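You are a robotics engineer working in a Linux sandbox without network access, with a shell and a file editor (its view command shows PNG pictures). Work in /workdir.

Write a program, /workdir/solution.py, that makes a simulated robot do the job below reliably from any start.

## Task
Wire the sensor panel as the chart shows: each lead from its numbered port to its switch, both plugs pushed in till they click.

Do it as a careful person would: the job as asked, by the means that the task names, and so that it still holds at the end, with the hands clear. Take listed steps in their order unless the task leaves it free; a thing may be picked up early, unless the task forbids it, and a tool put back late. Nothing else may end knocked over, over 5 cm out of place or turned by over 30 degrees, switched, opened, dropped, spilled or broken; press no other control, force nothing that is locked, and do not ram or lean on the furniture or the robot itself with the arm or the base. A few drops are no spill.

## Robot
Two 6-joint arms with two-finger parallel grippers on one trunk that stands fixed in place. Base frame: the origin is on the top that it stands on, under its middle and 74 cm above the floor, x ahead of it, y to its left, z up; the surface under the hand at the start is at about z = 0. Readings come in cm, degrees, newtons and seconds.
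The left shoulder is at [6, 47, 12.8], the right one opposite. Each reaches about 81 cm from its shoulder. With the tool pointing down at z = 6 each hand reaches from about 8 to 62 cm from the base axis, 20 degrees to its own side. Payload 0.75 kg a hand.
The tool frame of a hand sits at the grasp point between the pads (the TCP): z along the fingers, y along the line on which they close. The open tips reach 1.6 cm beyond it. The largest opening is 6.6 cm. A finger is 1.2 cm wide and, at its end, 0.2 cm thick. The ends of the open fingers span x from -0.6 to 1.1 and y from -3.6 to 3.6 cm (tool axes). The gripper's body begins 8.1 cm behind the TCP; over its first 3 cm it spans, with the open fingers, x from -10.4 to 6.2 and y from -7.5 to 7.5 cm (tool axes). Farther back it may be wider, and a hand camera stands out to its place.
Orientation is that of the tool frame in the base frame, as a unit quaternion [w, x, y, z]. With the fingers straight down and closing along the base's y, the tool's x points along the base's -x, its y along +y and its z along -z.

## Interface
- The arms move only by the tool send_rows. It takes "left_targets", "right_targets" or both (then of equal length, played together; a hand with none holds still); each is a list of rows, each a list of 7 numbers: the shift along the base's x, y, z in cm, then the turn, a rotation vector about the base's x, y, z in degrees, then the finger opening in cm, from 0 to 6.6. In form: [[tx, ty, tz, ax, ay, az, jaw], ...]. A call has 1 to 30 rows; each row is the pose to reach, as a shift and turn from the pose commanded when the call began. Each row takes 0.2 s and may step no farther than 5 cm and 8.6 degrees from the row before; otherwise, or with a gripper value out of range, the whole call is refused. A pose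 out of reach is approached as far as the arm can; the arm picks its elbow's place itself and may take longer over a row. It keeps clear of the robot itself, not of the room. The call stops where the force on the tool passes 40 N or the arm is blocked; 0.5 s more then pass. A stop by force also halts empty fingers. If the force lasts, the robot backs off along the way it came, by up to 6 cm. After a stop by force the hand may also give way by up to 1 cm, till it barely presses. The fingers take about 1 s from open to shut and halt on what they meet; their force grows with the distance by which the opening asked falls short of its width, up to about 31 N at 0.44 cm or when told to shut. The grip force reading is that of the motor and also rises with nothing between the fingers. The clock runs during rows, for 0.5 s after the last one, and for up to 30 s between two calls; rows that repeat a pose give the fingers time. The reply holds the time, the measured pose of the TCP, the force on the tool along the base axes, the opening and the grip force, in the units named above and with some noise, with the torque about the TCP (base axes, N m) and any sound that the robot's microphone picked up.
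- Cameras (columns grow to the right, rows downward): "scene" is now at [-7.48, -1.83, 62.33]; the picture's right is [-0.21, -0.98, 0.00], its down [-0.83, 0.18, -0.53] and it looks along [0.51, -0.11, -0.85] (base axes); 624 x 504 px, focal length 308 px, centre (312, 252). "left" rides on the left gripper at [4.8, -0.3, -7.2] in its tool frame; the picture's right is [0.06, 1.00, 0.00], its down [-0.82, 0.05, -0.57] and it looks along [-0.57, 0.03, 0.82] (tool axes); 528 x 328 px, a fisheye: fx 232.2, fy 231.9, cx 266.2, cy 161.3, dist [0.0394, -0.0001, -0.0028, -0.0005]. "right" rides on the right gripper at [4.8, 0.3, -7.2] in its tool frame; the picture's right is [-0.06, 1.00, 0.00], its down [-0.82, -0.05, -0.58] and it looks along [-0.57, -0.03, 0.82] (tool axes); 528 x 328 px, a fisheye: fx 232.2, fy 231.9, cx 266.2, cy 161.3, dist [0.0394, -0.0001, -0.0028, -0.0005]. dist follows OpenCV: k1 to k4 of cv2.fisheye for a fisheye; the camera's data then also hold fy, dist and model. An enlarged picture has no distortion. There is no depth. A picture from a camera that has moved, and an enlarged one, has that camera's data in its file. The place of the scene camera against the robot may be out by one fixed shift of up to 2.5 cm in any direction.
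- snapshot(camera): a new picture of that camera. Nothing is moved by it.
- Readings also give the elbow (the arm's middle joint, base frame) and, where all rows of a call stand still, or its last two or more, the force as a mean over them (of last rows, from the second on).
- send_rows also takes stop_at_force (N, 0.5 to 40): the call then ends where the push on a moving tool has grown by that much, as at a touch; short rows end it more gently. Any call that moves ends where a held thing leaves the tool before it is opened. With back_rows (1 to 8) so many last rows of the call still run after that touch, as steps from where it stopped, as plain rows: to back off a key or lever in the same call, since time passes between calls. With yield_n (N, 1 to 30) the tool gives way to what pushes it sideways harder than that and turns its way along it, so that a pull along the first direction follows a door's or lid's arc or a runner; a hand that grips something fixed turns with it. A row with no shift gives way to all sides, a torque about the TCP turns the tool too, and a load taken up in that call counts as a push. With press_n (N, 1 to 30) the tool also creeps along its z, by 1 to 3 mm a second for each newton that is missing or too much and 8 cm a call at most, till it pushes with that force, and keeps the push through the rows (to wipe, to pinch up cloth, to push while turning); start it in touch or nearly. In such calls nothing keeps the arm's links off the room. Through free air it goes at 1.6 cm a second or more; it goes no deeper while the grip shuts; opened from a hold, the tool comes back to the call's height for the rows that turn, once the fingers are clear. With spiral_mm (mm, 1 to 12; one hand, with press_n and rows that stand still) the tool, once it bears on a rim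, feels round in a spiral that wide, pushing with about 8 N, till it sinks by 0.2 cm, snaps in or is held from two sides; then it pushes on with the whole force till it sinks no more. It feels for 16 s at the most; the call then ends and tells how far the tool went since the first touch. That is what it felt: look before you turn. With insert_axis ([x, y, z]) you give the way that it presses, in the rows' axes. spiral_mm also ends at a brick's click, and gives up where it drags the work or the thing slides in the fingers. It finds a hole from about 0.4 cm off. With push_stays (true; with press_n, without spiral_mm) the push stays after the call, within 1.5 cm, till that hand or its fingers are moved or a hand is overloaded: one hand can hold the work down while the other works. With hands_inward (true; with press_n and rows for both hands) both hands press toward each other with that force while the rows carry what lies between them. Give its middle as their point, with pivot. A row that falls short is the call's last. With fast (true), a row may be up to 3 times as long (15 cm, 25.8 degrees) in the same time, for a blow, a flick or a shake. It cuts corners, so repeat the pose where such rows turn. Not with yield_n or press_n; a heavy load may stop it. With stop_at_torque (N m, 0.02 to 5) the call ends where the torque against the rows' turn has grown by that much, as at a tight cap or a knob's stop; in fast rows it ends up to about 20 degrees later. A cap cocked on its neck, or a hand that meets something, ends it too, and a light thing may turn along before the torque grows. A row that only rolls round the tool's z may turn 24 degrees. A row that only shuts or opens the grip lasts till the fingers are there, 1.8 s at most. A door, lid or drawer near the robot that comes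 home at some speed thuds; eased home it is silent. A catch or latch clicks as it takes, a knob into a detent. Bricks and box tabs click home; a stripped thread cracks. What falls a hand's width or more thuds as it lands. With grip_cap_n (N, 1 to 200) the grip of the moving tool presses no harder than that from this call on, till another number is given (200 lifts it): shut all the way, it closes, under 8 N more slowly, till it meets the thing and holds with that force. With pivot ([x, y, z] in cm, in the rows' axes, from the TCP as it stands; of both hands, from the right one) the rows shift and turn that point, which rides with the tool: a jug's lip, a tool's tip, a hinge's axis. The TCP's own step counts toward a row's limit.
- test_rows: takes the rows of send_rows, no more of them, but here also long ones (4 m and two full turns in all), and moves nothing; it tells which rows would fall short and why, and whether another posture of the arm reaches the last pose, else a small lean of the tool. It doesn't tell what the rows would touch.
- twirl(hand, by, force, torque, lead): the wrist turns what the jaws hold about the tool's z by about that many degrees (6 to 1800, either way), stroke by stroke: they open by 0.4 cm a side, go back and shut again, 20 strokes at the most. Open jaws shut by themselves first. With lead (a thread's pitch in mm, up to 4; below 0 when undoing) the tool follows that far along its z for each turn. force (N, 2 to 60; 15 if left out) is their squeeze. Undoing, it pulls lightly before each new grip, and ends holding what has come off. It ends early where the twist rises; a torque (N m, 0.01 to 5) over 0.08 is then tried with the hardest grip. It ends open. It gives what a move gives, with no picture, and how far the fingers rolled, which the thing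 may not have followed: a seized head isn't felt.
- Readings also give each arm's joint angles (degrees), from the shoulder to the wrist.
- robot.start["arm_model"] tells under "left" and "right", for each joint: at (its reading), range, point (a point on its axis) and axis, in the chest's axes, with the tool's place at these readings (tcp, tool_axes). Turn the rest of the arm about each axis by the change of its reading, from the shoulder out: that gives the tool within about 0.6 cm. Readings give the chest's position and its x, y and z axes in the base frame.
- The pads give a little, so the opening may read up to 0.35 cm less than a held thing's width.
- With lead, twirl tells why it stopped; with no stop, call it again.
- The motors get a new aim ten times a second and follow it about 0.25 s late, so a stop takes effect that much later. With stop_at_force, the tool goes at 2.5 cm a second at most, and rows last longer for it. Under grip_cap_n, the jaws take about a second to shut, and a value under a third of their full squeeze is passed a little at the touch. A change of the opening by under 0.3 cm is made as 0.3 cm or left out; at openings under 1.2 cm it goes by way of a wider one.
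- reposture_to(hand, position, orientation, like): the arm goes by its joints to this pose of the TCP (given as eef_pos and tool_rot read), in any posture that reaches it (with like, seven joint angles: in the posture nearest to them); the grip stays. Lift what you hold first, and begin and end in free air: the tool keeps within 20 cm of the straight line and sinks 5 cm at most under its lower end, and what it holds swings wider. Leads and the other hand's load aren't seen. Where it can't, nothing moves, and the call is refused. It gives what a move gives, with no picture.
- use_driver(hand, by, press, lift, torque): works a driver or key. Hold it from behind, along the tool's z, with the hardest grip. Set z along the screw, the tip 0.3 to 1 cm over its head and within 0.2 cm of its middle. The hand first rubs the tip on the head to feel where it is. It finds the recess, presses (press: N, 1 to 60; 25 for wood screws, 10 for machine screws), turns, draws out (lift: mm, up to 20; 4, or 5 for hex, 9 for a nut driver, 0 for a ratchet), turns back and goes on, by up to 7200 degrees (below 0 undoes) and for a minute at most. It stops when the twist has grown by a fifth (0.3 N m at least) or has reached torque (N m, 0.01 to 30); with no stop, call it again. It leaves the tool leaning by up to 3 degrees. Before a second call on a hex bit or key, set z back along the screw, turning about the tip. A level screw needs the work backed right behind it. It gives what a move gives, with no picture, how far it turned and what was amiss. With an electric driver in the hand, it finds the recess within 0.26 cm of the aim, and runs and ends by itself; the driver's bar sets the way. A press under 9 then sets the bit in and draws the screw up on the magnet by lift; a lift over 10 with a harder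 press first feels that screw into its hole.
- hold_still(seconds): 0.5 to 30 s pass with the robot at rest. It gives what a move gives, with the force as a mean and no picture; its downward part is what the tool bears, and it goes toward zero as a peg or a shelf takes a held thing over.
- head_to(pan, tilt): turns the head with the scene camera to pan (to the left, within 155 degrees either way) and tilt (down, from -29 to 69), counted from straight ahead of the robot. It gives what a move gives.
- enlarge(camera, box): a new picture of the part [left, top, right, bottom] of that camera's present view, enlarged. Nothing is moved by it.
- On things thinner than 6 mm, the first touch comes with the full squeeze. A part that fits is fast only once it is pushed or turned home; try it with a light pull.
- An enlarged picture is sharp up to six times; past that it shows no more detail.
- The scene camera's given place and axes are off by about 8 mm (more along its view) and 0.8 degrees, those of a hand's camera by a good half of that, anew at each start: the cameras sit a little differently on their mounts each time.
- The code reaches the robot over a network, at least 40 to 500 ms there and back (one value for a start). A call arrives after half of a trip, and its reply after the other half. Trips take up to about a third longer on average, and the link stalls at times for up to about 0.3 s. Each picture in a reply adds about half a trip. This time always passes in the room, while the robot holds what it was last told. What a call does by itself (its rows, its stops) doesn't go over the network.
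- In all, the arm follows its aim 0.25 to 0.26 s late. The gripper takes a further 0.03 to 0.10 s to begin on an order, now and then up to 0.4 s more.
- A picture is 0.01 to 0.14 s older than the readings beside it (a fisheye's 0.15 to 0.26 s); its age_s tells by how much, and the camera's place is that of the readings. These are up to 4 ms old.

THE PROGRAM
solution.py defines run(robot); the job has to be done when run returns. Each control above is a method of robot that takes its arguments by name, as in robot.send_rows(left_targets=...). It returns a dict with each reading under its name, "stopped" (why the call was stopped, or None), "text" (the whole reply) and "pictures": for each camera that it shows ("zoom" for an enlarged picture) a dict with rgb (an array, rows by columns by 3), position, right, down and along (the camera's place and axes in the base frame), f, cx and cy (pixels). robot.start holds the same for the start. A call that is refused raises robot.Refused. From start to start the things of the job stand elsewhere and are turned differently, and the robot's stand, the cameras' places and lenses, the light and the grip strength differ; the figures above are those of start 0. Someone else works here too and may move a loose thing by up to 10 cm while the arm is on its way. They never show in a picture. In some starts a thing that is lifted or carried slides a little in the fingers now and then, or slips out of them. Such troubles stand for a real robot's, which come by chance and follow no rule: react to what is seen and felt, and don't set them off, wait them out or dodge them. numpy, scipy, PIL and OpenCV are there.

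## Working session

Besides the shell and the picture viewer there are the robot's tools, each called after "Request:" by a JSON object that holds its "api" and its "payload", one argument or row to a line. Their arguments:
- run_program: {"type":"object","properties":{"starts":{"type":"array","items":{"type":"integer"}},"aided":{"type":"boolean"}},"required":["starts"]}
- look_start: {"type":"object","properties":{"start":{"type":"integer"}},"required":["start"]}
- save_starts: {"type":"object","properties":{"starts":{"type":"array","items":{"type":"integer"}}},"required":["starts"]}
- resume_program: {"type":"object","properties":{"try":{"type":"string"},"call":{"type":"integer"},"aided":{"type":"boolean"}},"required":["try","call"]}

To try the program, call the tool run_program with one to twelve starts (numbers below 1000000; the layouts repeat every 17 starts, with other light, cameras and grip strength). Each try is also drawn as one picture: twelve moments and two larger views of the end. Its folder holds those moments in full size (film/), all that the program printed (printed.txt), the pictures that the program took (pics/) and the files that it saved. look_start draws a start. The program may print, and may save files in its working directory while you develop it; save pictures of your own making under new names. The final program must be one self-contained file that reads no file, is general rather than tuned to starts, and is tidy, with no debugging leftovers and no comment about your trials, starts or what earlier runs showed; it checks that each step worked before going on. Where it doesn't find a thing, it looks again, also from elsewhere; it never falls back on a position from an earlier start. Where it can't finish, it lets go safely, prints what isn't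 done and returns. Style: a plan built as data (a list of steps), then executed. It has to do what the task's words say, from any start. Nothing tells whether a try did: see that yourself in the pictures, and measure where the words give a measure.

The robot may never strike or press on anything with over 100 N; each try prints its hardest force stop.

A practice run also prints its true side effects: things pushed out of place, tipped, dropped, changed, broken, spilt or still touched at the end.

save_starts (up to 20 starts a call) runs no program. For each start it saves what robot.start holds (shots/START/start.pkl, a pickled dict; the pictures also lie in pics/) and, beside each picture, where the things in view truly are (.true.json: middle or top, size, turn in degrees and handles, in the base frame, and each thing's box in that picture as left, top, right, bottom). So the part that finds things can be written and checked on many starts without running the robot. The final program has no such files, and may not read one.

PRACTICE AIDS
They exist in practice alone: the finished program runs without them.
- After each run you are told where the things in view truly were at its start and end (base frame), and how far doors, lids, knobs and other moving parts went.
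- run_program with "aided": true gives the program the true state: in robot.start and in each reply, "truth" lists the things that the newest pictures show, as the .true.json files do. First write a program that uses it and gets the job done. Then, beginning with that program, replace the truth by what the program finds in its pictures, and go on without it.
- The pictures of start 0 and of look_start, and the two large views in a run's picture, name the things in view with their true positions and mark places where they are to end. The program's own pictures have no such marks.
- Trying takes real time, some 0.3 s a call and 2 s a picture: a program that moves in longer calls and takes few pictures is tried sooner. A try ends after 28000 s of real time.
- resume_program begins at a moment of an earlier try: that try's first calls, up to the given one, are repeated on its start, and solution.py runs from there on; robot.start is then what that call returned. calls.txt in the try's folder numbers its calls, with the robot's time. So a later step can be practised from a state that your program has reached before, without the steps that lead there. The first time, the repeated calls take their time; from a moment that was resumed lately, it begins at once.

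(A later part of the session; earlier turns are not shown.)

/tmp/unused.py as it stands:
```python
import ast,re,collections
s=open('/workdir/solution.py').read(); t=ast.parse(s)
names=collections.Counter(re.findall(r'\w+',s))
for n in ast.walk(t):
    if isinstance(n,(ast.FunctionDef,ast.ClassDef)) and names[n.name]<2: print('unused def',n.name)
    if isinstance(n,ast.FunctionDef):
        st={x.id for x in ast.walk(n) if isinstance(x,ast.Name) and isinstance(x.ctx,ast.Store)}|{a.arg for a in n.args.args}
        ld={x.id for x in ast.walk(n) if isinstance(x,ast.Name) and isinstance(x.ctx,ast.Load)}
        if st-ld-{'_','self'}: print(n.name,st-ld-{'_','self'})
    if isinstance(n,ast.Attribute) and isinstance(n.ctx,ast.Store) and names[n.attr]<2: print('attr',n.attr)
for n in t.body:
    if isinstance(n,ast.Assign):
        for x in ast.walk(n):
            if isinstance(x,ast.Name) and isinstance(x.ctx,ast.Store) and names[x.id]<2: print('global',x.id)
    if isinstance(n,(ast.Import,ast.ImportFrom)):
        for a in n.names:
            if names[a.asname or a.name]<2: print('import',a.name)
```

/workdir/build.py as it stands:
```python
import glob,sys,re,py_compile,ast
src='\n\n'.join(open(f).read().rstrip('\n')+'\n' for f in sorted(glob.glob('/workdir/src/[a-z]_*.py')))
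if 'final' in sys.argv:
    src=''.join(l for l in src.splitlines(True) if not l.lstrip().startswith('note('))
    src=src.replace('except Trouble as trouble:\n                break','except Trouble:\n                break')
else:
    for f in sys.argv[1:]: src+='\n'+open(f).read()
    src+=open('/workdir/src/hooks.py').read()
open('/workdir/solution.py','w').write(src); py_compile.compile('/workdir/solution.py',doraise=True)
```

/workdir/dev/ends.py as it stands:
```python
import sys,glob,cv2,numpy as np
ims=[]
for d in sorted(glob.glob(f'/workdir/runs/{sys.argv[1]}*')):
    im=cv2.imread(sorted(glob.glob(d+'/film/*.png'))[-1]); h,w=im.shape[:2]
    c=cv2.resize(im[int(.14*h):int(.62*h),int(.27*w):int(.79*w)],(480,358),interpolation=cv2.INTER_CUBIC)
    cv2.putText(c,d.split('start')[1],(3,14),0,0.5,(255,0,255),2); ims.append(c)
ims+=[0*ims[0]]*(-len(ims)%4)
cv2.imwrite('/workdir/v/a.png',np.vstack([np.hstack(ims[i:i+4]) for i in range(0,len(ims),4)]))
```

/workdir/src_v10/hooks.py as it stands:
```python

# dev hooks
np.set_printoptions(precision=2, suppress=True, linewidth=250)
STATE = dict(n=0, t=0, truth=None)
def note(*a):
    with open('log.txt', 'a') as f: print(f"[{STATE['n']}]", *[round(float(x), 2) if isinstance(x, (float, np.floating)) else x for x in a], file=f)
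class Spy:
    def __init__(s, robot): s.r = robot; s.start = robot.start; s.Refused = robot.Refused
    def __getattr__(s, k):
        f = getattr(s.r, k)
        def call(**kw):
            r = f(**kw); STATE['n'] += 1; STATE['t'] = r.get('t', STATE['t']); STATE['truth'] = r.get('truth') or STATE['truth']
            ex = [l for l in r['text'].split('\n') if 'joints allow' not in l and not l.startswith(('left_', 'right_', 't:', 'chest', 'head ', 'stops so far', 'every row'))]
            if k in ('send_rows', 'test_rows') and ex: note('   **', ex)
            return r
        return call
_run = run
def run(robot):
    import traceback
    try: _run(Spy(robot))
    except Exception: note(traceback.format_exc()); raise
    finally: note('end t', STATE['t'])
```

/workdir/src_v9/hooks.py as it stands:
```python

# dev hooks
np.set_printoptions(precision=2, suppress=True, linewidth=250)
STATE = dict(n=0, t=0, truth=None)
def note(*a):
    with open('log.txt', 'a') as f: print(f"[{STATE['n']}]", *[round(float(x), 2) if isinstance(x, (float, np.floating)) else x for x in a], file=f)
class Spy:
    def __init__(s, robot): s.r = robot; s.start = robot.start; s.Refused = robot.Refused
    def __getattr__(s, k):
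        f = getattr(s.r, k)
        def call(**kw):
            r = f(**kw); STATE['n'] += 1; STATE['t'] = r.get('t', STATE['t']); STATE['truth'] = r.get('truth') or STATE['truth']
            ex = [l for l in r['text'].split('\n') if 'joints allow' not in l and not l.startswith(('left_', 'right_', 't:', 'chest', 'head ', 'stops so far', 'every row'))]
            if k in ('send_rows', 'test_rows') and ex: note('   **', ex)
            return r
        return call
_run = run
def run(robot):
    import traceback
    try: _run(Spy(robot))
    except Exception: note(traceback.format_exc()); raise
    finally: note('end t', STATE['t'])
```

View /workdir/v/b.png

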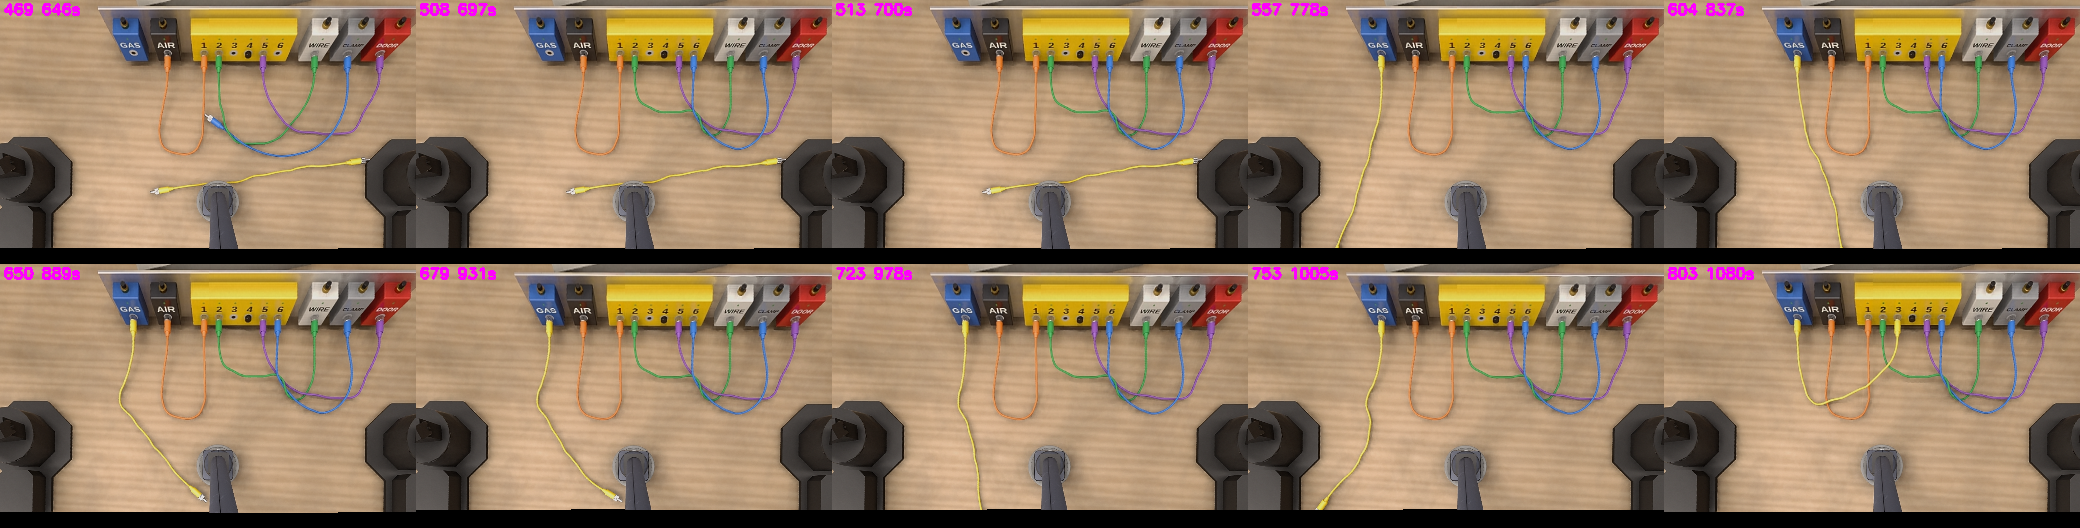

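View /workdir/v/a.png

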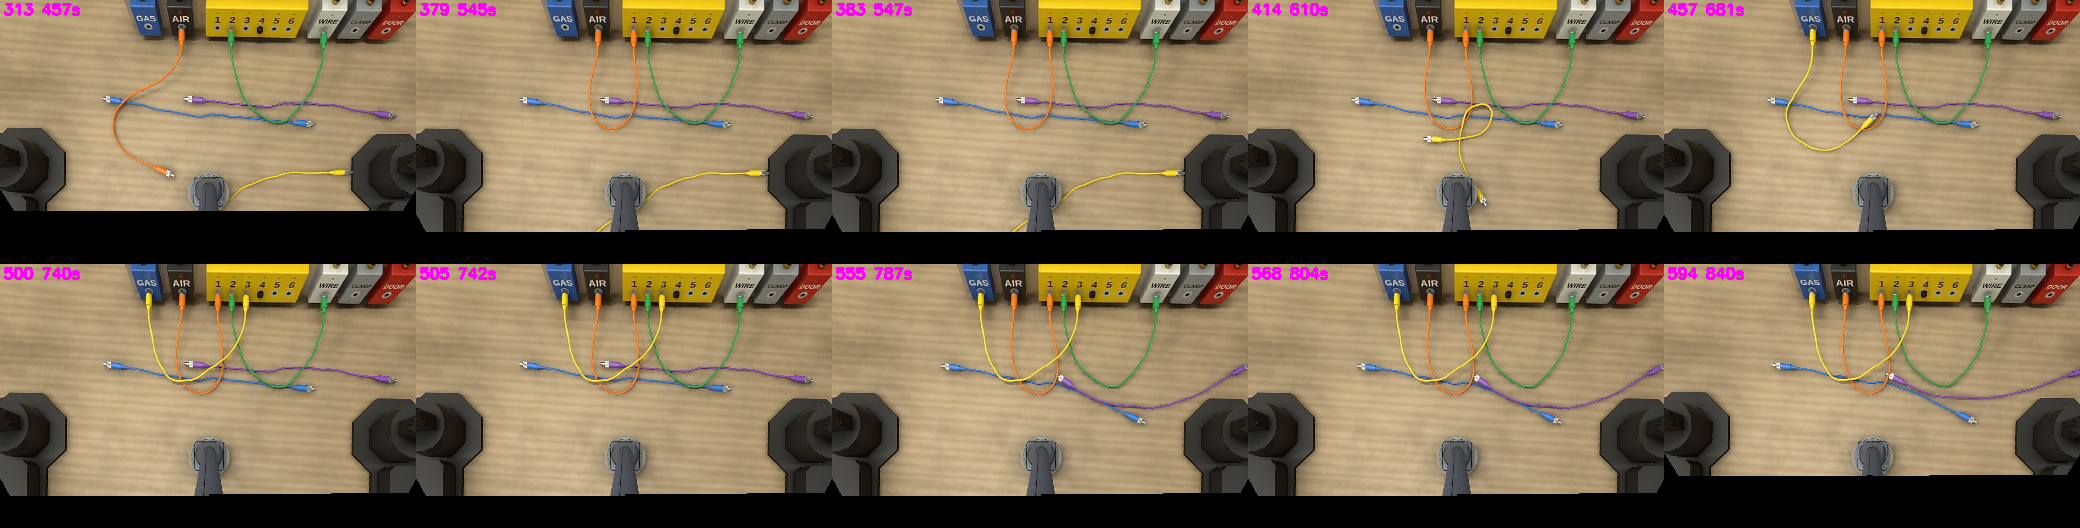

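```bash
cd /workdir && python3 build.py final && python3 /tmp/unused.py; grep -n "note(" solution.py; awk 'length > 126 {print FILENAME": "FNR": "length}' solution.py; cp solution.py final_v3.py; diff final_v2.py final_v3.py
```

```text
unused def run
866a867
> AHEAD = 16.0  # From this x on, a hand that holds a lead can turn freely.
1120a1122,1132
>     def advance(self, hand):
>         """Swing a hand forward from beside the mast if it can, so that it may turn without swinging a lead off the bench."""
>         shoulder = SHOULDERS[hand.side]
>         if hand.p[0] < AHEAD - 4:
>             swing = about(2, np.sign(shoulder[1]) * np.degrees((AHEAD - hand.p[0]) / length((hand.p - shoulder)[:2])))
>             try:
>                 path = self.way(hand, shoulder + swing @ (hand.p - shoulder), swing @ hand.R)
>             except Trouble:
>                 return
>             hand.sweep(path)
> 
1143a1156,1158
>         def spot(height):
>             return np.r_[hand.p[:2], height] - np.clip(13 - self.panel.gap(hand.p), 0, None) * self.panel.normal
> 
1146,1148c1161,1163
<             spot = hand.p - np.clip(13 - self.panel.gap(hand.p), 0, None) * self.panel.normal
<             if hand.p[2] > TRAVEL_HEIGHT + 3:
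<                 self.travel(hand, np.r_[spot[:2], TRAVEL_HEIGHT], tool(heading_of(spot - SHOULDERS[hand.side]), LEAN / 2))
---
>             upright = hand.R[2, 2] < -0.7 and pose_cost(self.panel, hand.side, spot(2.6), hand.R, 2.6) < np.inf
>             if upright or hand.p[2] < TRAVEL_HEIGHT + 3:
>                 hand.glide(spot(hand.p[2]), hand.R)
1150c1165,1166
<                 hand.glide(spot, hand.R)
---
>                 self.advance(hand)
>                 self.travel(hand, spot(TRAVEL_HEIGHT), tool(heading_of(spot(0) - SHOULDERS[hand.side]), LEAN / 2))
1153c1169,1171
<             hand.glide(hand.p - 7 * hand.R[:, 2], hand.R)
---
>             out = hand.p - 7 * hand.R[:, 2]
>             if self.panel.clearance(gripper_points(out, hand.R, hand.jaw)) > 0.5:
>                 hand.glide(out, hand.R)
1415a1434
>         self.advance(hand)
1428,1429c1447,1448
<         panel, litter = self.panel, self.other_leads(colour)
<         spots = []
---
>         self.advance(hand)
>         panel, litter, spots = self.panel, self.other_leads(colour), []
```

Request:
{"api": "run_program", "payload": {
  "starts": [3000,3001,3002,3003,3004,3005,3006,3007,3008,3009,3010,3011],
  "aided": false
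}}

```text
start 3000: the program ran to its end; ended at 807 s after 597 calls; force stops 0; side effects: none; picture: runs/062_start3000/film.png
truly, at the start (base frame, cm): orange lead middle [23.3, 1.2, 0.3]; orange plug middle [22.8, 25.6, 0.7], turned 4.0 degrees; orange plug middle [23.6, -23.3, 0.7], turned 177.0 degrees; green lead middle [33.7, -16.2, 0.3]; green plug middle [35.9, 8.2, 0.7], turned 174.0 degrees; green plug middle [31.8, -40.6, 0.7], turned -1.0 degrees; yellow lead middle [14.8, -7.0, 0.3]; yellow plug middle [13.8, 17.5, 0.7], turned 6.0 degrees; yellow plug middle [15.6, -31.5, 0.7], turned 179.0 degrees; purple lead middle [35.0, -4.0, 0.4]; purple plug middle [34.3, 20.3, 0.7], turned -2.0 degrees; purple plug middle [34.6, -28.2, 0.7], turned 170.0 degrees; blue lead middle [28.5, -5.4, 0.3]; blue plug middle [28.6, 19.0, 0.7], turned 177.0 degrees; blue plug middle [28.7, -29.9, 0.7], turned 4.0 degrees; wiring chart middle [62.2, -18.1, 17.3], turned -93.0 degrees
truly, at the end (base frame, cm): orange lead middle [25.1, 3.6, 2.4]; orange plug middle [37.8, 7.0, 5.0], turned -92.0 degrees; orange plug middle [37.8, -1.5, 5.0], turned -90.0 degrees; green lead middle [25.9, -16.9, 2.4]; green plug middle [37.8, -27.0, 4.9], turned -84.0 degrees; green plug middle [37.8, -4.9, 5.0], turned 90.0 degrees; yellow lead middle [25.9, 4.0, 2.9]; yellow plug middle [37.8, 15.0, 5.0], turned -89.0 degrees; yellow plug middle [37.8, -8.3, 5.0], turned -91.0 degrees; purple lead middle [27.3, -30.2, 3.6]; purple plug middle [37.7, -15.1, 5.0], turned -90.0 degrees; purple plug middle [37.7, -42.0, 5.0], turned 89.0 degrees; blue lead middle [25.1, -26.3, 2.7]; blue plug middle [37.7, -34.5, 5.0], turned 80.0 degrees; blue plug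 middle [37.8, -18.5, 5.1], turned 88.0 degrees
plug_in: the fingers missed the purple cord
plug_in: the pin or the socket can't be seen well
All leads are plugged in as the chart shows.

start 3001: the program ran to its end; ended at 1035 s after 672 calls; force stops 0; side effects: none; picture: runs/062_start3001/film.png
truly, at the start (base frame, cm): orange lead middle [17.3, 8.9, 0.3]; orange plug middle [14.9, 33.3, 0.7], turned 9.0 degrees; orange plug middle [19.6, -15.4, 0.7], turned -178.0 degrees; green lead middle [24.8, 6.5, 0.4]; green plug middle [21.0, 30.7, 0.7], turned -172.0 degrees; green plug middle [27.9, -17.8, 0.7], turned 11.0 degrees; yellow lead middle [10.5, 5.7, 0.3]; yellow plug middle [10.5, 30.2, 0.7], turned 3.0 degrees; yellow plug middle [10.4, -18.8, 0.7], turned 176.0 degrees; purple lead middle [25.5, -3.8, 0.3]; purple plug middle [20.5, 19.7, 0.7], turned 3.0 degrees; purple plug middle [31.5, -27.1, 0.7], turned -179.0 degrees; blue lead middle [17.6, -12.6, 0.3]; blue plug middle [14.2, 11.6, 0.7], turned -175.0 degrees; blue plug middle [21.2, -36.9, 0.7], turned 12.0 degrees; wiring chart middle [53.2, -0.9, 17.3], turned -94.0 degrees
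truly, at the end (base frame, cm): orange lead middle [19.9, 13.3, 2.8]; orange plug middle [32.8, 17.0, 5.0], turned -90.0 degrees; orange plug middle [32.8, 8.5, 5.0], turned -90.0 degrees; green lead middle [20.8, -5.7, 2.4]; green plug middle [32.8, 5.1, 5.0], turned -65.0 degrees; green plug middle [32.8, -17.0, 4.9], turned -89.0 degrees; yellow lead middle [20.9, 13.6, 2.6]; yellow plug middle [32.8, 25.1, 5.0], turned -91.0 degrees; yellow plug middle [32.8, 1.7, 5.0], turned -107.0 degrees; purple lead middle [21.7, -18.3, 2.3]; purple plug middle [32.8, -32.0, 5.0], turned -87.0 degrees; purple plug middle [32.8, -5.1, 4.9], turned 97.0 degrees; blue lead middle [20.2, -16.4, 2.6]; blue plug middle [32.8, -24.5, 5.0], turned -84.0 degrees; blue plug middle [32.8, -8.5, 5.0], turned 91.0 degrees
plug_in: another lead lies across the purple plug
plug_in: another lead lies across the yellow plug
plug_in: another lead lies across the yellow plug
All leads are plugged in as the chart shows.

start 3002: the program ran to its end; ended at 868 s after 569 calls; force stops 0; side effects: none; picture: runs/062_start3002/film.png
truly, at the start (base frame, cm): orange lead middle [27.7, 6.6, 0.3]; orange plug middle [27.7, 31.1, 0.7], turned 3.0 degrees; orange plug middle [27.5, -17.9, 0.7], turned 176.0 degrees; green lead middle [41.1, -1.9, 0.3]; green plug middle [43.6, 22.5, 0.7], turned 171.0 degrees; green plug middle [38.8, -26.3, 0.7], turned -2.0 degrees; yellow lead middle [18.5, 3.4, 0.3]; yellow plug middle [17.1, 27.8, 0.7], turned 7.0 degrees; yellow plug middle [19.7, -21.1, 0.7], turned 180.0 degrees; purple lead middle [31.5, -1.1, 0.3]; purple plug middle [32.6, 23.3, 0.7], turned 1.0 degrees; purple plug middle [30.1, -25.6, 0.7], turned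 174.0 degrees; blue lead middle [23.0, -10.6, 0.3]; blue plug middle [24.4, 13.9, 0.7], turned 174.0 degrees; blue plug middle [21.9, -35.1, 0.7], turned 1.0 degrees; wiring chart middle [62.6, -7.9, 17.3], turned -92.0 degrees
truly, at the end (base frame, cm): orange lead middle [30.1, 13.2, 2.4]; orange plug middle [42.8, 17.0, 5.0], turned 86.0 degrees; orange plug middle [42.8, 8.5, 5.0], turned 101.0 degrees; green lead middle [31.0, -5.2, 2.3]; green plug middle [42.8, 5.1, 4.9], turned 86.0 degrees; green plug middle [42.8, -17.0, 5.0], turned 91.0 degrees; yellow lead middle [30.8, 14.1, 2.9]; yellow plug middle [42.8, 25.0, 5.0], turned -89.0 degrees; yellow plug middle [42.8, 1.8, 4.9], turned -92.0 degrees; purple lead middle [31.5, -18.6, 2.8]; purple plug middle [42.8, -5.1, 5.0], turned -91.0 degrees; purple plug middle [42.7, -32.0, 5.0], turned 105.0 degrees; blue lead middle [30.3, -16.9, 3.0]; blue plug middle [42.8, -8.5, 5.1], turned 88.0 degrees; blue plug middle [42.8, -24.5, 5.0], turned 71.0 degrees
All leads are plugged in as the chart shows.

start 3003: the program ran to its end; ended at 644 s after 470 calls; force stops 0; side effects: none; picture: runs/062_start3003/film.png
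truly, at the start (base frame, cm): orange lead middle [30.3, 7.3, 0.6]; orange plug middle [30.9, 31.6, 0.7], turned 176.0 degrees; orange plug middle [36.0, -16.0, 0.7], turned 26.0 degrees; green lead middle [37.1, -10.1, 0.4]; green plug middle [37.4, 14.4, 0.7], turned 176.0 degrees; green plug middle [36.5, -34.6, 0.8], turned -10.0 degrees; yellow lead middle [22.3, 1.1, 0.3]; yellow plug middle [25.6, 25.3, 0.7], turned -5.0 degrees; yellow plug middle [18.7, -23.2, 0.7], turned 168.0 degrees; purple lead middle [35.5, -19.7, 0.3]; purple plug middle [32.2, 4.5, 0.7], turned 12.0 degrees; purple plug middle [39.3, -43.9, 0.7], turned -175.0 degrees; blue lead middle [26.3, -16.3, 0.3]; blue plug middle [24.0, 8.1, 0.7], turned -177.0 degrees; blue plug middle [29.3, -40.6, 0.7], turned 10.0 degrees; wiring chart middle [65.9, -9.8, 17.3], turned -86.0 degrees
truly, at the end (base frame, cm): orange lead middle [30.0, 8.6, 2.6]; orange plug middle [42.8, 12.0, 5.0], turned 88.0 degrees; orange plug middle [42.8, 3.5, 5.0], turned -89.0 degrees; green lead middle [30.9, -10.5, 2.3]; green plug middle [42.8, -22.0, 5.0], turned 87.0 degrees; green plug middle [42.8, 0.1, 5.0], turned 88.0 degrees; yellow lead middle [30.8, 9.3, 3.0]; yellow plug middle [42.8, 20.0, 5.0], turned 88.0 degrees; yellow plug middle [42.8, -3.3, 4.9], turned -91.0 degrees; purple lead middle [31.5, -23.8, 3.0]; purple plug middle [42.8, -10.1, 5.0], turned -90.0 degrees; purple plug middle [42.8, -37.0, 5.0], turned 94.0 degrees; blue lead middle [30.1, -22.4, 3.3]; blue plug middle [42.8, -13.5, 5.1], turned -87.0 degrees; blue plug middle [42.8, -29.5, 5.0], turned 92.0 degrees
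All leads are plugged in as the chart shows.

start 3004: the program ran to its end; ended at 1456 s after 1165 calls; force stops 1, the hardest at 40 N; side effects: none; picture: runs/062_start3004/film.png
truly, at the start (base frame, cm): orange lead middle [40.1, 12.2, 0.4]; orange plug middle [39.5, 36.4, 0.7], turned -5.0 degrees; orange plug middle [42.0, -12.1, 0.7], turned 175.0 degrees; green lead middle [39.6, 3.5, 0.3]; green plug middle [42.9, 27.6, 0.7], turned 167.0 degrees; green plug middle [38.2, -20.9, 0.7], turned -3.0 degrees; yellow lead middle [18.3, -4.6, 0.3]; yellow plug middle [19.4, 19.8, 0.7], turned 1.0 degrees; yellow plug middle [17.1, -29.1, 0.7], turned 174.0 degrees; purple lead middle [31.6, 10.9, 0.3]; purple plug middle [30.5, 35.4, 0.7], turned 6.0 degrees; purple plug middle [32.6, -13.6, 0.7], turned 179.0 degrees; blue lead middle [27.3, -12.5, 0.3]; blue plug middle [25.4, 12.0, 0.7], turned -179.0 degrees; blue plug middle [29.5, -36.9, 0.7], turned 8.0 degrees; wiring chart middle [66.3, -9.1, 17.3], turned -98.0 degrees
truly, at the end (base frame, cm): orange lead middle [30.0, 13.6, 2.7]; orange plug middle [42.8, 17.0, 5.0], turned -91.0 degrees; orange plug middle [42.8, 8.5, 5.0], turned -90.0 degrees; green lead middle [31.0, -5.7, 2.2]; green plug middle [42.8, 5.1, 5.1], turned -91.0 degrees; green plug middle [42.8, -17.0, 5.0], turned 94.0 degrees; yellow lead middle [39.7, 9.2, 4.7]; yellow plug middle [42.8, 25.0, 5.0], turned 91.0 degrees; yellow plug middle [42.8, 1.7, 5.0], turned 90.0 degrees; purple lead middle [31.7, -18.8, 2.3]; purple plug middle [42.8, -5.1, 5.0], turned -90.0 degrees; purple plug middle [42.7, -32.0, 5.0], turned -106.0 degrees; blue lead middle [30.1, -16.9, 2.7]; blue plug middle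 [42.8, -8.5, 5.0], turned -90.0 degrees; blue plug middle [42.7, -24.5, 4.9], turned -105.0 degrees
plug_in: the green plug didn't click in
plug_in: the green plug didn't click in
plug_in: the green plug didn't click in
plug_in: the green plug didn't click in
plug_in: the green plug didn't click in
plug_in: the green plug didn't click in
All leads are plugged in as the chart shows.

start 3005: the program ran to its end; ended at 1003 s after 638 calls; force stops 0; side effects: none; picture: runs/062_start3005/film.png
truly, at the start (base frame, cm): orange lead middle [40.4, 13.8, 0.3]; orange plug middle [39.9, 38.4, 0.7], turned 5.0 degrees; orange plug middle [40.0, -10.6, 0.7], turned 176.0 degrees; green lead middle [39.3, 3.9, 0.4]; green plug middle [37.9, 28.1, 0.7], turned -2.0 degrees; green plug middle [42.8, -20.3, 0.7], turned -177.0 degrees; yellow lead middle [21.8, 9.6, 0.3]; yellow plug middle [22.8, 34.1, 0.7], turned 1.0 degrees; yellow plug middle [20.7, -14.9, 0.7], turned 174.0 degrees; purple lead middle [31.4, -6.0, 0.3]; purple plug middle [31.3, 18.5, 0.7], turned 3.0 degrees; purple plug middle [31.3, -30.5, 0.7], turned 176.0 degrees; blue lead middle [26.0, -4.5, 0.3]; blue plug middle [26.3, 20.0, 0.7], turned 176.0 degrees; blue plug middle [26.0, -29.0, 0.7], turned 3.0 degrees; wiring chart middle [67.9, 0.3, 17.3], turned -86.0 degrees
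truly, at the end (base frame, cm): orange lead middle [30.0, 13.6, 2.5]; orange plug middle [42.8, 17.0, 5.0], turned -85.0 degrees; orange plug middle [42.8, 8.5, 5.0], turned -90.0 degrees; green lead middle [31.0, -5.5, 2.2]; green plug middle [42.8, 5.1, 5.0], turned -88.0 degrees; green plug middle [42.8, -17.0, 4.9], turned -91.0 degrees; yellow lead middle [30.8, 13.8, 2.9]; yellow plug middle [42.7, 25.0, 5.0], turned -85.0 degrees; yellow plug middle [42.8, 1.7, 5.0], turned -90.0 degrees; purple lead middle [31.5, -18.8, 2.7]; purple plug middle [42.8, -5.1, 5.0], turned -89.0 degrees; purple plug middle [42.7, -32.0, 4.9], turned -100.0 degrees; blue lead middle [30.1, -16.4, 3.1]; blue plug middle [42.8, -8.5, 5.0], turned -90.0 degrees; blue plug middle [42.8, -24.5, 4.9], turned 93.0 degrees
plug_in: another lead lies across the yellow plug
All leads are plugged in as the chart shows.

start 3006: the program ran to its end; ended at 1057 s after 1708 calls; force stops 2, the hardest at 40 N; side effects: none; picture: runs/062_start3006/film.png
truly, at the start (base frame, cm): orange lead middle [19.8, 1.3, 0.3]; orange plug middle [19.6, 25.8, 0.7], turned 4.0 degrees; orange plug middle [19.8, -23.2, 0.7], turned 177.0 degrees; green lead middle [29.7, -13.4, 0.4]; green plug middle [27.8, 10.9, 0.7], turned 180.0 degrees; green plug middle [31.8, -37.7, 0.7], turned 6.0 degrees; yellow lead middle [8.6, -10.0, 0.3]; yellow plug middle [6.0, 14.3, 0.7], turned 9.0 degrees; yellow plug middle [11.0, -34.4, 0.7], turned -178.0 degrees; purple lead middle [29.7, 1.5, 0.3]; purple plug middle [29.9, 26.0, 0.7], turned 2.0 degrees; purple plug middle [28.9, -22.9, 0.7], turned 175.0 degrees; blue lead middle [15.8, -7.0, 0.3]; blue plug middle [15.1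, 17.5, 0.7], turned 178.0 degrees; blue plug middle [16.8, -31.5, 0.7], turned 5.0 degrees; wiring chart middle [55.9, -0.5, 17.3], turned -78.0 degrees
truly, at the end (base frame, cm): orange lead middle [20.0, 7.2, 2.5]; orange plug middle [32.8, 12.0, 5.0], turned -86.0 degrees; orange plug middle [32.8, 3.5, 5.0], turned -90.0 degrees; green lead middle [20.8, -11.3, 2.5]; green plug middle [32.8, -22.0, 5.0], turned 88.0 degrees; green plug middle [32.8, 0.1, 5.0], turned 90.0 degrees; yellow lead middle [9.9, 2.5, 1.1]; yellow plug middle [-4.1, -9.2, 0.8], turned 63.0 degrees; yellow plug middle [6.0, 5.6, 1.3], turned -124.0 degrees; purple lead middle [23.2, -24.9, 2.5]; purple plug middle [32.8, -10.1, 5.0], turned -90.0 degrees; purple plug middle [32.7, -37.0, 5.0], turned -93.0 degrees; blue lead middle [20.1, -22.2, 2.9]; blue plug middle [32.8, -13.5, 5.0], turned -89.0 degrees; blue plug middle [32.8, -29.5, 5.0], turned -94.0 degrees
 lies
plug_in: the yellow lead can't be taken where it lies
plug_in: the yellow lead can't be taken where it lies
plug_in: the yellow lead can't be taken where it lies
plug_in: the yellow lead can't be taken where it lies
plug_in: the yellow lead can't be taken where it lies
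plug_in: the yellow lead can't be taken where it lies
plug_in: the yellow lead can't be taken where it lies
plug_in: the yellow lead can't be taken where it lies
plug_in: the yellow lead can't be taken where it lies
plug_in: the yellow lead can't be taken where it lies
plug_in: the yellow lead can't be taken where it lies
plug_in: the yellow lead can't be taken where it lies
plug_in: the yellow lead can't be taken where it lies
plug_in: the yellow lead can't be taken where it lies
plug_in: the yellow lead can't be taken where it lies
plug_in: the yellow lead can't be taken where it lies
plug_in: the yellow lead can't be taken where it lies
plug_in: the yellow lead can't be taken where it lies
plug_in: the yellow lead can't be taken where it lies
plug_in: the yellow lead can't be taken where it lies
plug_in: the yellow lead can't be taken where it lies
plug_in: the yellow lead can't be taken where it lies
plug_in: the yellow lead can't be taken where it lies
plug_in: the yellow lead can't be taken where it lies
plug_in: the yellow lead can't be taken where it lies
plug_in: the yellow lead can't be taken where it lies
plug_in: the yellow lead can't be taken where it lies
plug_in: the yellow lead can't be taken where it lies
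plug_in: the yellow lead can't be taken where it lies
plug_in: the yellow lead can't be taken where it lies
plug_in: the yellow lead can't be taken where it lies
plug_in: the yellow lead can't be taken where it lies
plug_in: the yellow lead can't be taken where it lies
plug_in: the yellow lead can't be taken where it lies
plug_in: the yellow lead can't be taken where it lies
plug_in: the yellow lead can't be taken where it lies
plug_in: the yellow lead can't be taken where it lies
plug_in: the yellow lead can't be taken where it lies
plug_in: the yellow lead can't be taken where it lies
plug_in: the yellow lead can't be taken where it lies
plug_in: the yellow lead can't be taken where it lies
plug_in: the yellow lead can't be taken where it lies
plug_in: the yellow lead can't be taken where it lies
plug_in: the yellow lead can't be taken where it lies
Not done: the yellow lead isn't in socket 1 from the left.
Not done: the yellow lead isn't in socket 5 from the left.

start 3007: the program ran to its end; ended at 770 s after 578 calls; force stops 0; side effects: none; picture: runs/062_start3007/film.png
truly, at the start (base frame, cm): orange lead middle [35.2, 10.2, 0.5]; orange plug middle [38.1, 34.1, 0.7], turned -17.0 degrees; orange plug middle [37.5, -14.1, 0.7], turned -169.0 degrees; green lead middle [43.7, 11.2, 0.3]; green plug middle [45.9, 35.6, 0.7], turned 172.0 degrees; green plug middle [41.7, -13.2, 0.7], turned -1.0 degrees; yellow lead middle [18.7, -3.0, 0.3]; yellow plug middle [20.6, 21.4, 0.7], turned -1.0 degrees; yellow plug middle [16.6, -27.4, 0.7], turned 172.0 degrees; purple lead middle [38.9, -12.2, 0.3]; purple plug middle [41.0, 12.2, 0.7], turned -2.0 degrees; purple plug middle [36.7, -36.6, 0.7], turned 172.0 degrees; blue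 lead middle [35.5, -4.1, 0.3]; blue plug middle [41.3, 19.5, 0.7], turned 156.0 degrees; blue plug middle [31.7, -28.2, 0.7], turned -7.0 degrees; wiring chart middle [67.0, -1.1, 17.3], turned -82.0 degrees
truly, at the end (base frame, cm): orange lead middle [30.3, 15.0, 2.5]; orange plug middle [42.7, 17.0, 5.0], turned -83.0 degrees; orange plug middle [42.8, 8.5, 5.0], turned -91.0 degrees; green lead middle [35.3, -2.2, 2.6]; green plug middle [42.8, 5.1, 5.1], turned -101.0 degrees; green plug middle [42.8, -17.0, 5.0], turned 91.0 degrees; yellow lead middle [30.8, 13.7, 2.9]; yellow plug middle [42.8, 25.0, 5.0], turned -90.0 degrees; yellow plug middle [42.8, 1.7, 5.0], turned -91.0 degrees; purple lead middle [31.8, -18.0, 2.3]; purple plug middle [42.8, -5.1, 5.0], turned 91.0 degrees; purple plug middle [42.8, -32.0, 5.0], turned 88.0 degrees; blue lead middle [30.4, -17.4, 2.5]; blue plug middle [42.8, -8.5, 5.0], turned -89.0 degrees; blue plug middle [42.8, -24.5, 5.0], turned 95.0 degrees
plug_in: the yellow plug isn't where it was
All leads are plugged in as the chart shows.

start 3008: the program ran to its end; ended at 999 s after 764 calls; force stops 0; side effects: none; picture: runs/062_start3008/film.png
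truly, at the start (base frame, cm): orange lead middle [40.4, 14.5, 0.3]; orange plug middle [40.8, 39.0, 0.7], turned 2.0 degrees; orange plug middle [39.8, -10.0, 0.7], turned 175.0 degrees; green lead middle [36.5, 1.3, 0.3]; green plug middle [36.3, 25.8, 0.7], turned 177.0 degrees; green plug middle [37.0, -23.2, 0.7], turned 4.0 degrees; yellow lead middle [18.1, 15.8, 0.3]; yellow plug middle [19.8, 40.2, 0.7], turned -1.0 degrees; yellow plug middle [16.2, -8.6, 0.7], turned 172.0 degrees; purple lead middle [29.8, 6.0, 0.3]; purple plug middle [29.6, 30.5, 0.7], turned 4.0 degrees; purple plug middle [29.8, -18.5, 0.7], turned 177.0 degrees; blue lead middle [25.2, -7.3, 0.3]; blue plug middle [23.1, 17.1, 0.7], turned -178.0 degrees; blue plug middle [27.6, -31.7, 0.7], turned 9.0 degrees; wiring chart middle [66.6, -5.3, 17.3], turned -94.0 degrees
truly, at the end (base frame, cm): orange lead middle [30.0, 18.0, 2.4]; orange plug middle [42.8, 22.0, 5.0], turned -86.0 degrees; orange plug middle [42.8, 13.5, 5.0], turned -90.0 degrees; green lead middle [31.0, -0.5, 2.4]; green plug middle [42.8, 10.1, 5.0], turned 92.0 degrees; green plug middle [42.8, -12.0, 5.0], turned 95.0 degrees; yellow lead middle [30.9, 19.1, 2.9]; yellow plug middle [42.8, 6.7, 4.9], turned 88.0 degrees; yellow plug middle [42.7, 30.0, 4.9], turned -95.0 degrees; purple lead middle [32.3, -12.9, 2.4]; purple plug middle [42.8, -0.1, 5.0], turned 90.0 degrees; purple plug middle [42.8, -27.0, 5.0], turned 91.0 degrees; blue lead middle [30.2, -11.0, 2.4]; blue plug middle [42.8, -3.5, 5.1], turned 99.0 degrees; blue plug middle [42.7, -19.5, 4.9], turned 95.0 degrees
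plug_in: another lead lies across the purple plug
All leads are plugged in as the chart shows.

start 3009: the program ran to its end; ended at 798 s after 529 calls; force stops 0; side effects: none; picture: runs/062_start3009/film.png
truly, at the start (base frame, cm): orange lead middle [31.7, 1.1, 0.4]; orange plug middle [31.0, 25.5, 0.7], turned 3.0 degrees; orange plug middle [31.8, -23.3, 0.7], turned 173.0 degrees; green lead middle [33.5, -15.9, 0.4]; green plug middle [35.5, 8.3, 0.7], turned 167.0 degrees; green plug middle [33.7, -40.3, 0.7], turned 1.0 degrees; yellow lead middle [11.3, -6.5, 0.3]; yellow plug middle [14.0, 17.8, 0.7], turned -3.0 degrees; yellow plug middle [8.3, -30.9, 0.7], turned 170.0 degrees; purple lead middle [25.6, -20.5, 0.3]; purple plug middle [27.1, 3.9, 0.7], turned 0.0 degrees; purple plug middle [23.8, -45.0, 0.7], turned 173.0 degrees; blue lead middle [19.4, -1.1, 0.3]; blue plug middle [20.3, 23.4, 0.7], turned 175.0 degrees; blue plug middle [18.8, -25.6, 0.7], turned 2.0 degrees; wiring chart middle [57.8, -16.1, 17.3], turned -93.0 degrees
truly, at the end (base frame, cm): orange lead middle [25.4, 5.5, 2.5]; orange plug middle [37.8, -1.5, 5.0], turned 89.0 degrees; orange plug middle [37.8, 7.0, 5.0], turned -92.0 degrees; green lead middle [26.7, -18.9, 2.7]; green plug middle [37.8, -4.9, 5.0], turned -89.0 degrees; green plug middle [37.7, -27.0, 5.0], turned 90.0 degrees; yellow lead middle [29.9, 0.2, 3.4]; yellow plug middle [37.8, 15.0, 5.0], turned 93.0 degrees; yellow plug middle [37.8, -8.3, 5.0], turned -91.0 degrees; purple lead middle [26.4, -28.7, 3.3]; purple plug middle [37.8, -15.1, 5.0], turned -89.0 degrees; purple plug middle [37.8, -42.0, 5.0], turned 137.0 degrees; blue lead middle [25.2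, -27.0, 3.1]; blue plug middle [37.8, -18.5, 5.0], turned -90.0 degrees; blue plug middle [37.8, -34.5, 5.0], turned 91.0 degrees
plug_in: the orange plug has turned in the fingers
All leads are plugged in as the chart shows.

start 3010: the program ran to its end; ended at 1031 s after 761 calls; force stops 0; side effects: none; picture: runs/062_start3010/film.png
truly, at the start (base frame, cm): orange lead middle [42.1, -2.7, 0.5]; orange plug middle [40.0, 21.7, 0.7], turned -172.0 degrees; orange plug middle [42.9, -27.2, 0.7], turned 8.0 degrees; green lead middle [38.5, 15.8, 0.3]; green plug middle [39.9, 40.2, 0.7], turned 175.0 degrees; green plug middle [38.0, -8.7, 0.7], turned 1.0 degrees; yellow lead middle [16.8, 5.7, 0.3]; yellow plug middle [15.5, 30.2, 0.7], turned 6.0 degrees; yellow plug middle [17.9, -18.8, 0.7], turned 179.0 degrees; purple lead middle [41.4, 7.2, 0.3]; purple plug middle [37.9, 31.4, 0.7], turned 4.0 degrees; purple plug middle [43.6, -17.1, 0.7], turned 179.0 degrees; blue lead middle [30.1, -3.5, 0.3]; blue plug middle [25.3, 20.5, 0.7], turned -172.0 degrees; blue plug middle [35.1, -27.5, 0.7], turned 15.0 degrees; wiring chart middle [63.1, 14.7, 17.3], turned -93.0 degrees
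truly, at the end (base frame, cm): orange lead middle [30.0, 17.9, 2.4]; orange plug middle [42.8, 22.0, 5.0], turned -90.0 degrees; orange plug middle [42.8, 13.5, 5.0], turned -91.0 degrees; green lead middle [31.4, -1.4, 2.9]; green plug middle [42.8, 10.0, 5.0], turned 92.0 degrees; green plug middle [42.8, -12.0, 5.0], turned 102.0 degrees; yellow lead middle [31.0, 19.5, 3.0]; yellow plug middle [42.7, 30.0, 5.0], turned -89.0 degrees; yellow plug middle [42.8, 6.7, 5.0], turned -90.0 degrees; purple lead middle [31.4, -13.0, 3.9]; purple plug middle [42.7, -27.0, 5.0], turned 89.0 degrees; purple plug middle [42.8, -0.1, 5.0], turned -94.0 degrees; blue lead middle [30.3, -12.0, 2.8]; blue plug middle [42.8, -3.5, 5.0], turned -88.0 degrees; blue plug middle [42.8, -19.5, 5.0], turned -95.0 degrees
plug_in: the wrist would have to turn over
plug_in: another lead lies across the blue plug
plug_in: the fingers missed the blue cord
All leads are plugged in as the chart shows.

start 3011: the program ran to its end; ended at 894 s after 626 calls; force stops 0; side effects: none; picture: runs/062_start3011/film.png
truly, at the start (base frame, cm): orange lead middle [26.6, 5.9, 0.5]; orange plug middle [32.0, 29.5, 0.7], turned -5.0 degrees; orange plug middle [14.4, -14.1, 1.1], turned 118.0 degrees; green lead middle [33.6, -15.2, 0.3]; green plug middle [32.7, 9.2, 0.7], turned 179.0 degrees; green plug middle [34.8, -39.7, 0.7], turned 6.0 degrees; yellow lead middle [14.9, -1.7, 0.3]; yellow plug middle [19.0, 22.5, 0.7], turned -6.0 degrees; yellow plug middle [10.6, -25.8, 0.7], turned 166.0 degrees; purple lead middle [23.7, -5.1, 0.4]; purple plug middle [23.9, 19.3, 0.7], turned 3.0 degrees; purple plug middle [24.6, -29.5, 0.7], turned -177.0 degrees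; blue lead middle [24.2, -19.2, 0.3]; blue plug middle [19.2, 4.7, 0.7], turned -171.0 degrees; blue plug middle [29.4, -43.2, 0.7], turned 14.0 degrees; wiring chart middle [60.3, -8.0, 17.3], turned -80.0 degrees
truly, at the end (base frame, cm): orange lead middle [26.9, 3.6, 2.6]; orange plug middle [37.8, -1.5, 5.0], turned 91.0 degrees; orange plug middle [37.8, 7.0, 5.0], turned -90.0 degrees; green lead middle [25.9, -15.5, 2.3]; green plug middle [37.8, -27.0, 5.0], turned 87.0 degrees; green plug middle [37.8, -4.9, 5.0], turned 93.0 degrees; yellow lead middle [26.3, 4.3, 3.8]; yellow plug middle [37.8, 15.0, 5.0], turned -88.0 degrees; yellow plug middle [37.8, -8.3, 5.0], turned 90.0 degrees; purple lead middle [26.6, -29.4, 3.5]; purple plug middle [37.8, -42.0, 5.0], turned 92.0 degrees; purple plug middle [37.8, -15.1, 5.0], turned -90.0 degrees; blue lead middle [25.2, -26.4, 2.5]; blue plug middle [37.8, -18.5, 5.0], turned -90.0 degrees; blue plug middle [37.8, -34.5, 4.9], turned -101.0 degrees
plug_in: the yellow plug has moved
plug_in: the orange plug is out of reach
All leads are plugged in as the chart shows.
```

```bash
cd /workdir && cmp solution.py final_v3.py && echo same && python3 dev/ends.py 062 && cat runs/062_start3006/printed.txt | head -60
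```

```text
same
plug_in: stopped in row 1 (right hand): the force on the tool passed its limit at 40 N (the readings are from after the stop); the commanded pose is now the measured one
plug_in: stopped in row 7 (right hand): the force on the tool passed its limit at 40 N (the readings are from after the stop); the commanded pose is now the measured one
plug_in: the yellow lead can't be taken where it lies
plug_in: the yellow lead can't be taken where it lies
plug_in: the yellow lead can't be taken where it lies
plug_in: the yellow lead can't be taken where it lies
plug_in: the yellow lead can't be taken where it lies
plug_in: the yellow lead can't be taken where it lies
plug_in: the yellow lead can't be taken where it lies
plug_in: the yellow lead can't be taken where it lies
plug_in: the yellow lead can't be taken where it lies
plug_in: the yellow lead can't be taken where it lies
plug_in: the yellow lead can't be taken where it lies
plug_in: the yellow lead can't be taken where it lies
plug_in: the yellow lead can't be taken where it lies
plug_in: the yellow lead can't be taken where it lies
plug_in: the yellow lead can't be taken where it lies
plug_in: the yellow lead can't be taken where it lies
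plug_in: the yellow lead can't be taken where it lies
plug_in: the yellow lead can't be taken where it lies
plug_in: the yellow lead can't be taken where it lies
plug_in: the yellow lead can't be taken where it lies
plug_in: the yellow lead can't be taken where it lies
plug_in: the yellow lead can't be taken where it lies
plug_in: the yellow lead can't be taken where it lies
plug_in: the yellow lead can't be taken where it lies
plug_in: the yellow lead can't be taken where it lies
plug_in: the yellow lead can't be taken where it lies
plug_in: the yellow lead can't be taken where it lies
plug_in: the yellow lead can't be taken where it lies
plug_in: the yellow lead can't be taken where it lies
plug_in: the yellow lead can't be taken where it lies
plug_in: the yellow lead can't be taken where it lies
plug_in: the yellow lead can't be taken where it lies
plug_in: the yellow lead can't be taken where it lies
plug_in: the yellow lead can't be taken where it lies
plug_in: the yellow lead can't be taken where it lies
plug_in: the yellow lead can't be taken where it lies
plug_in: the yellow lead can't be taken where it lies
plug_in: the yellow lead can't be taken where it lies
plug_in: the yellow lead can't be taken where it lies
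plug_in: the yellow lead can't be taken where it lies
plug_in: the yellow lead can't be taken where it lies
plug_in: the yellow lead can't be taken where it lies
plug_in: the yellow lead can't be taken where it lies
plug_in: the yellow lead can't be taken where it lies
plug_in: the yellow lead can't be taken where it lies
plug_in: the yellow lead can't be taken where it lies
Not done: the yellow lead isn't in socket 1 from the left.
Not done: the yellow lead isn't in socket 5 from the left.
```

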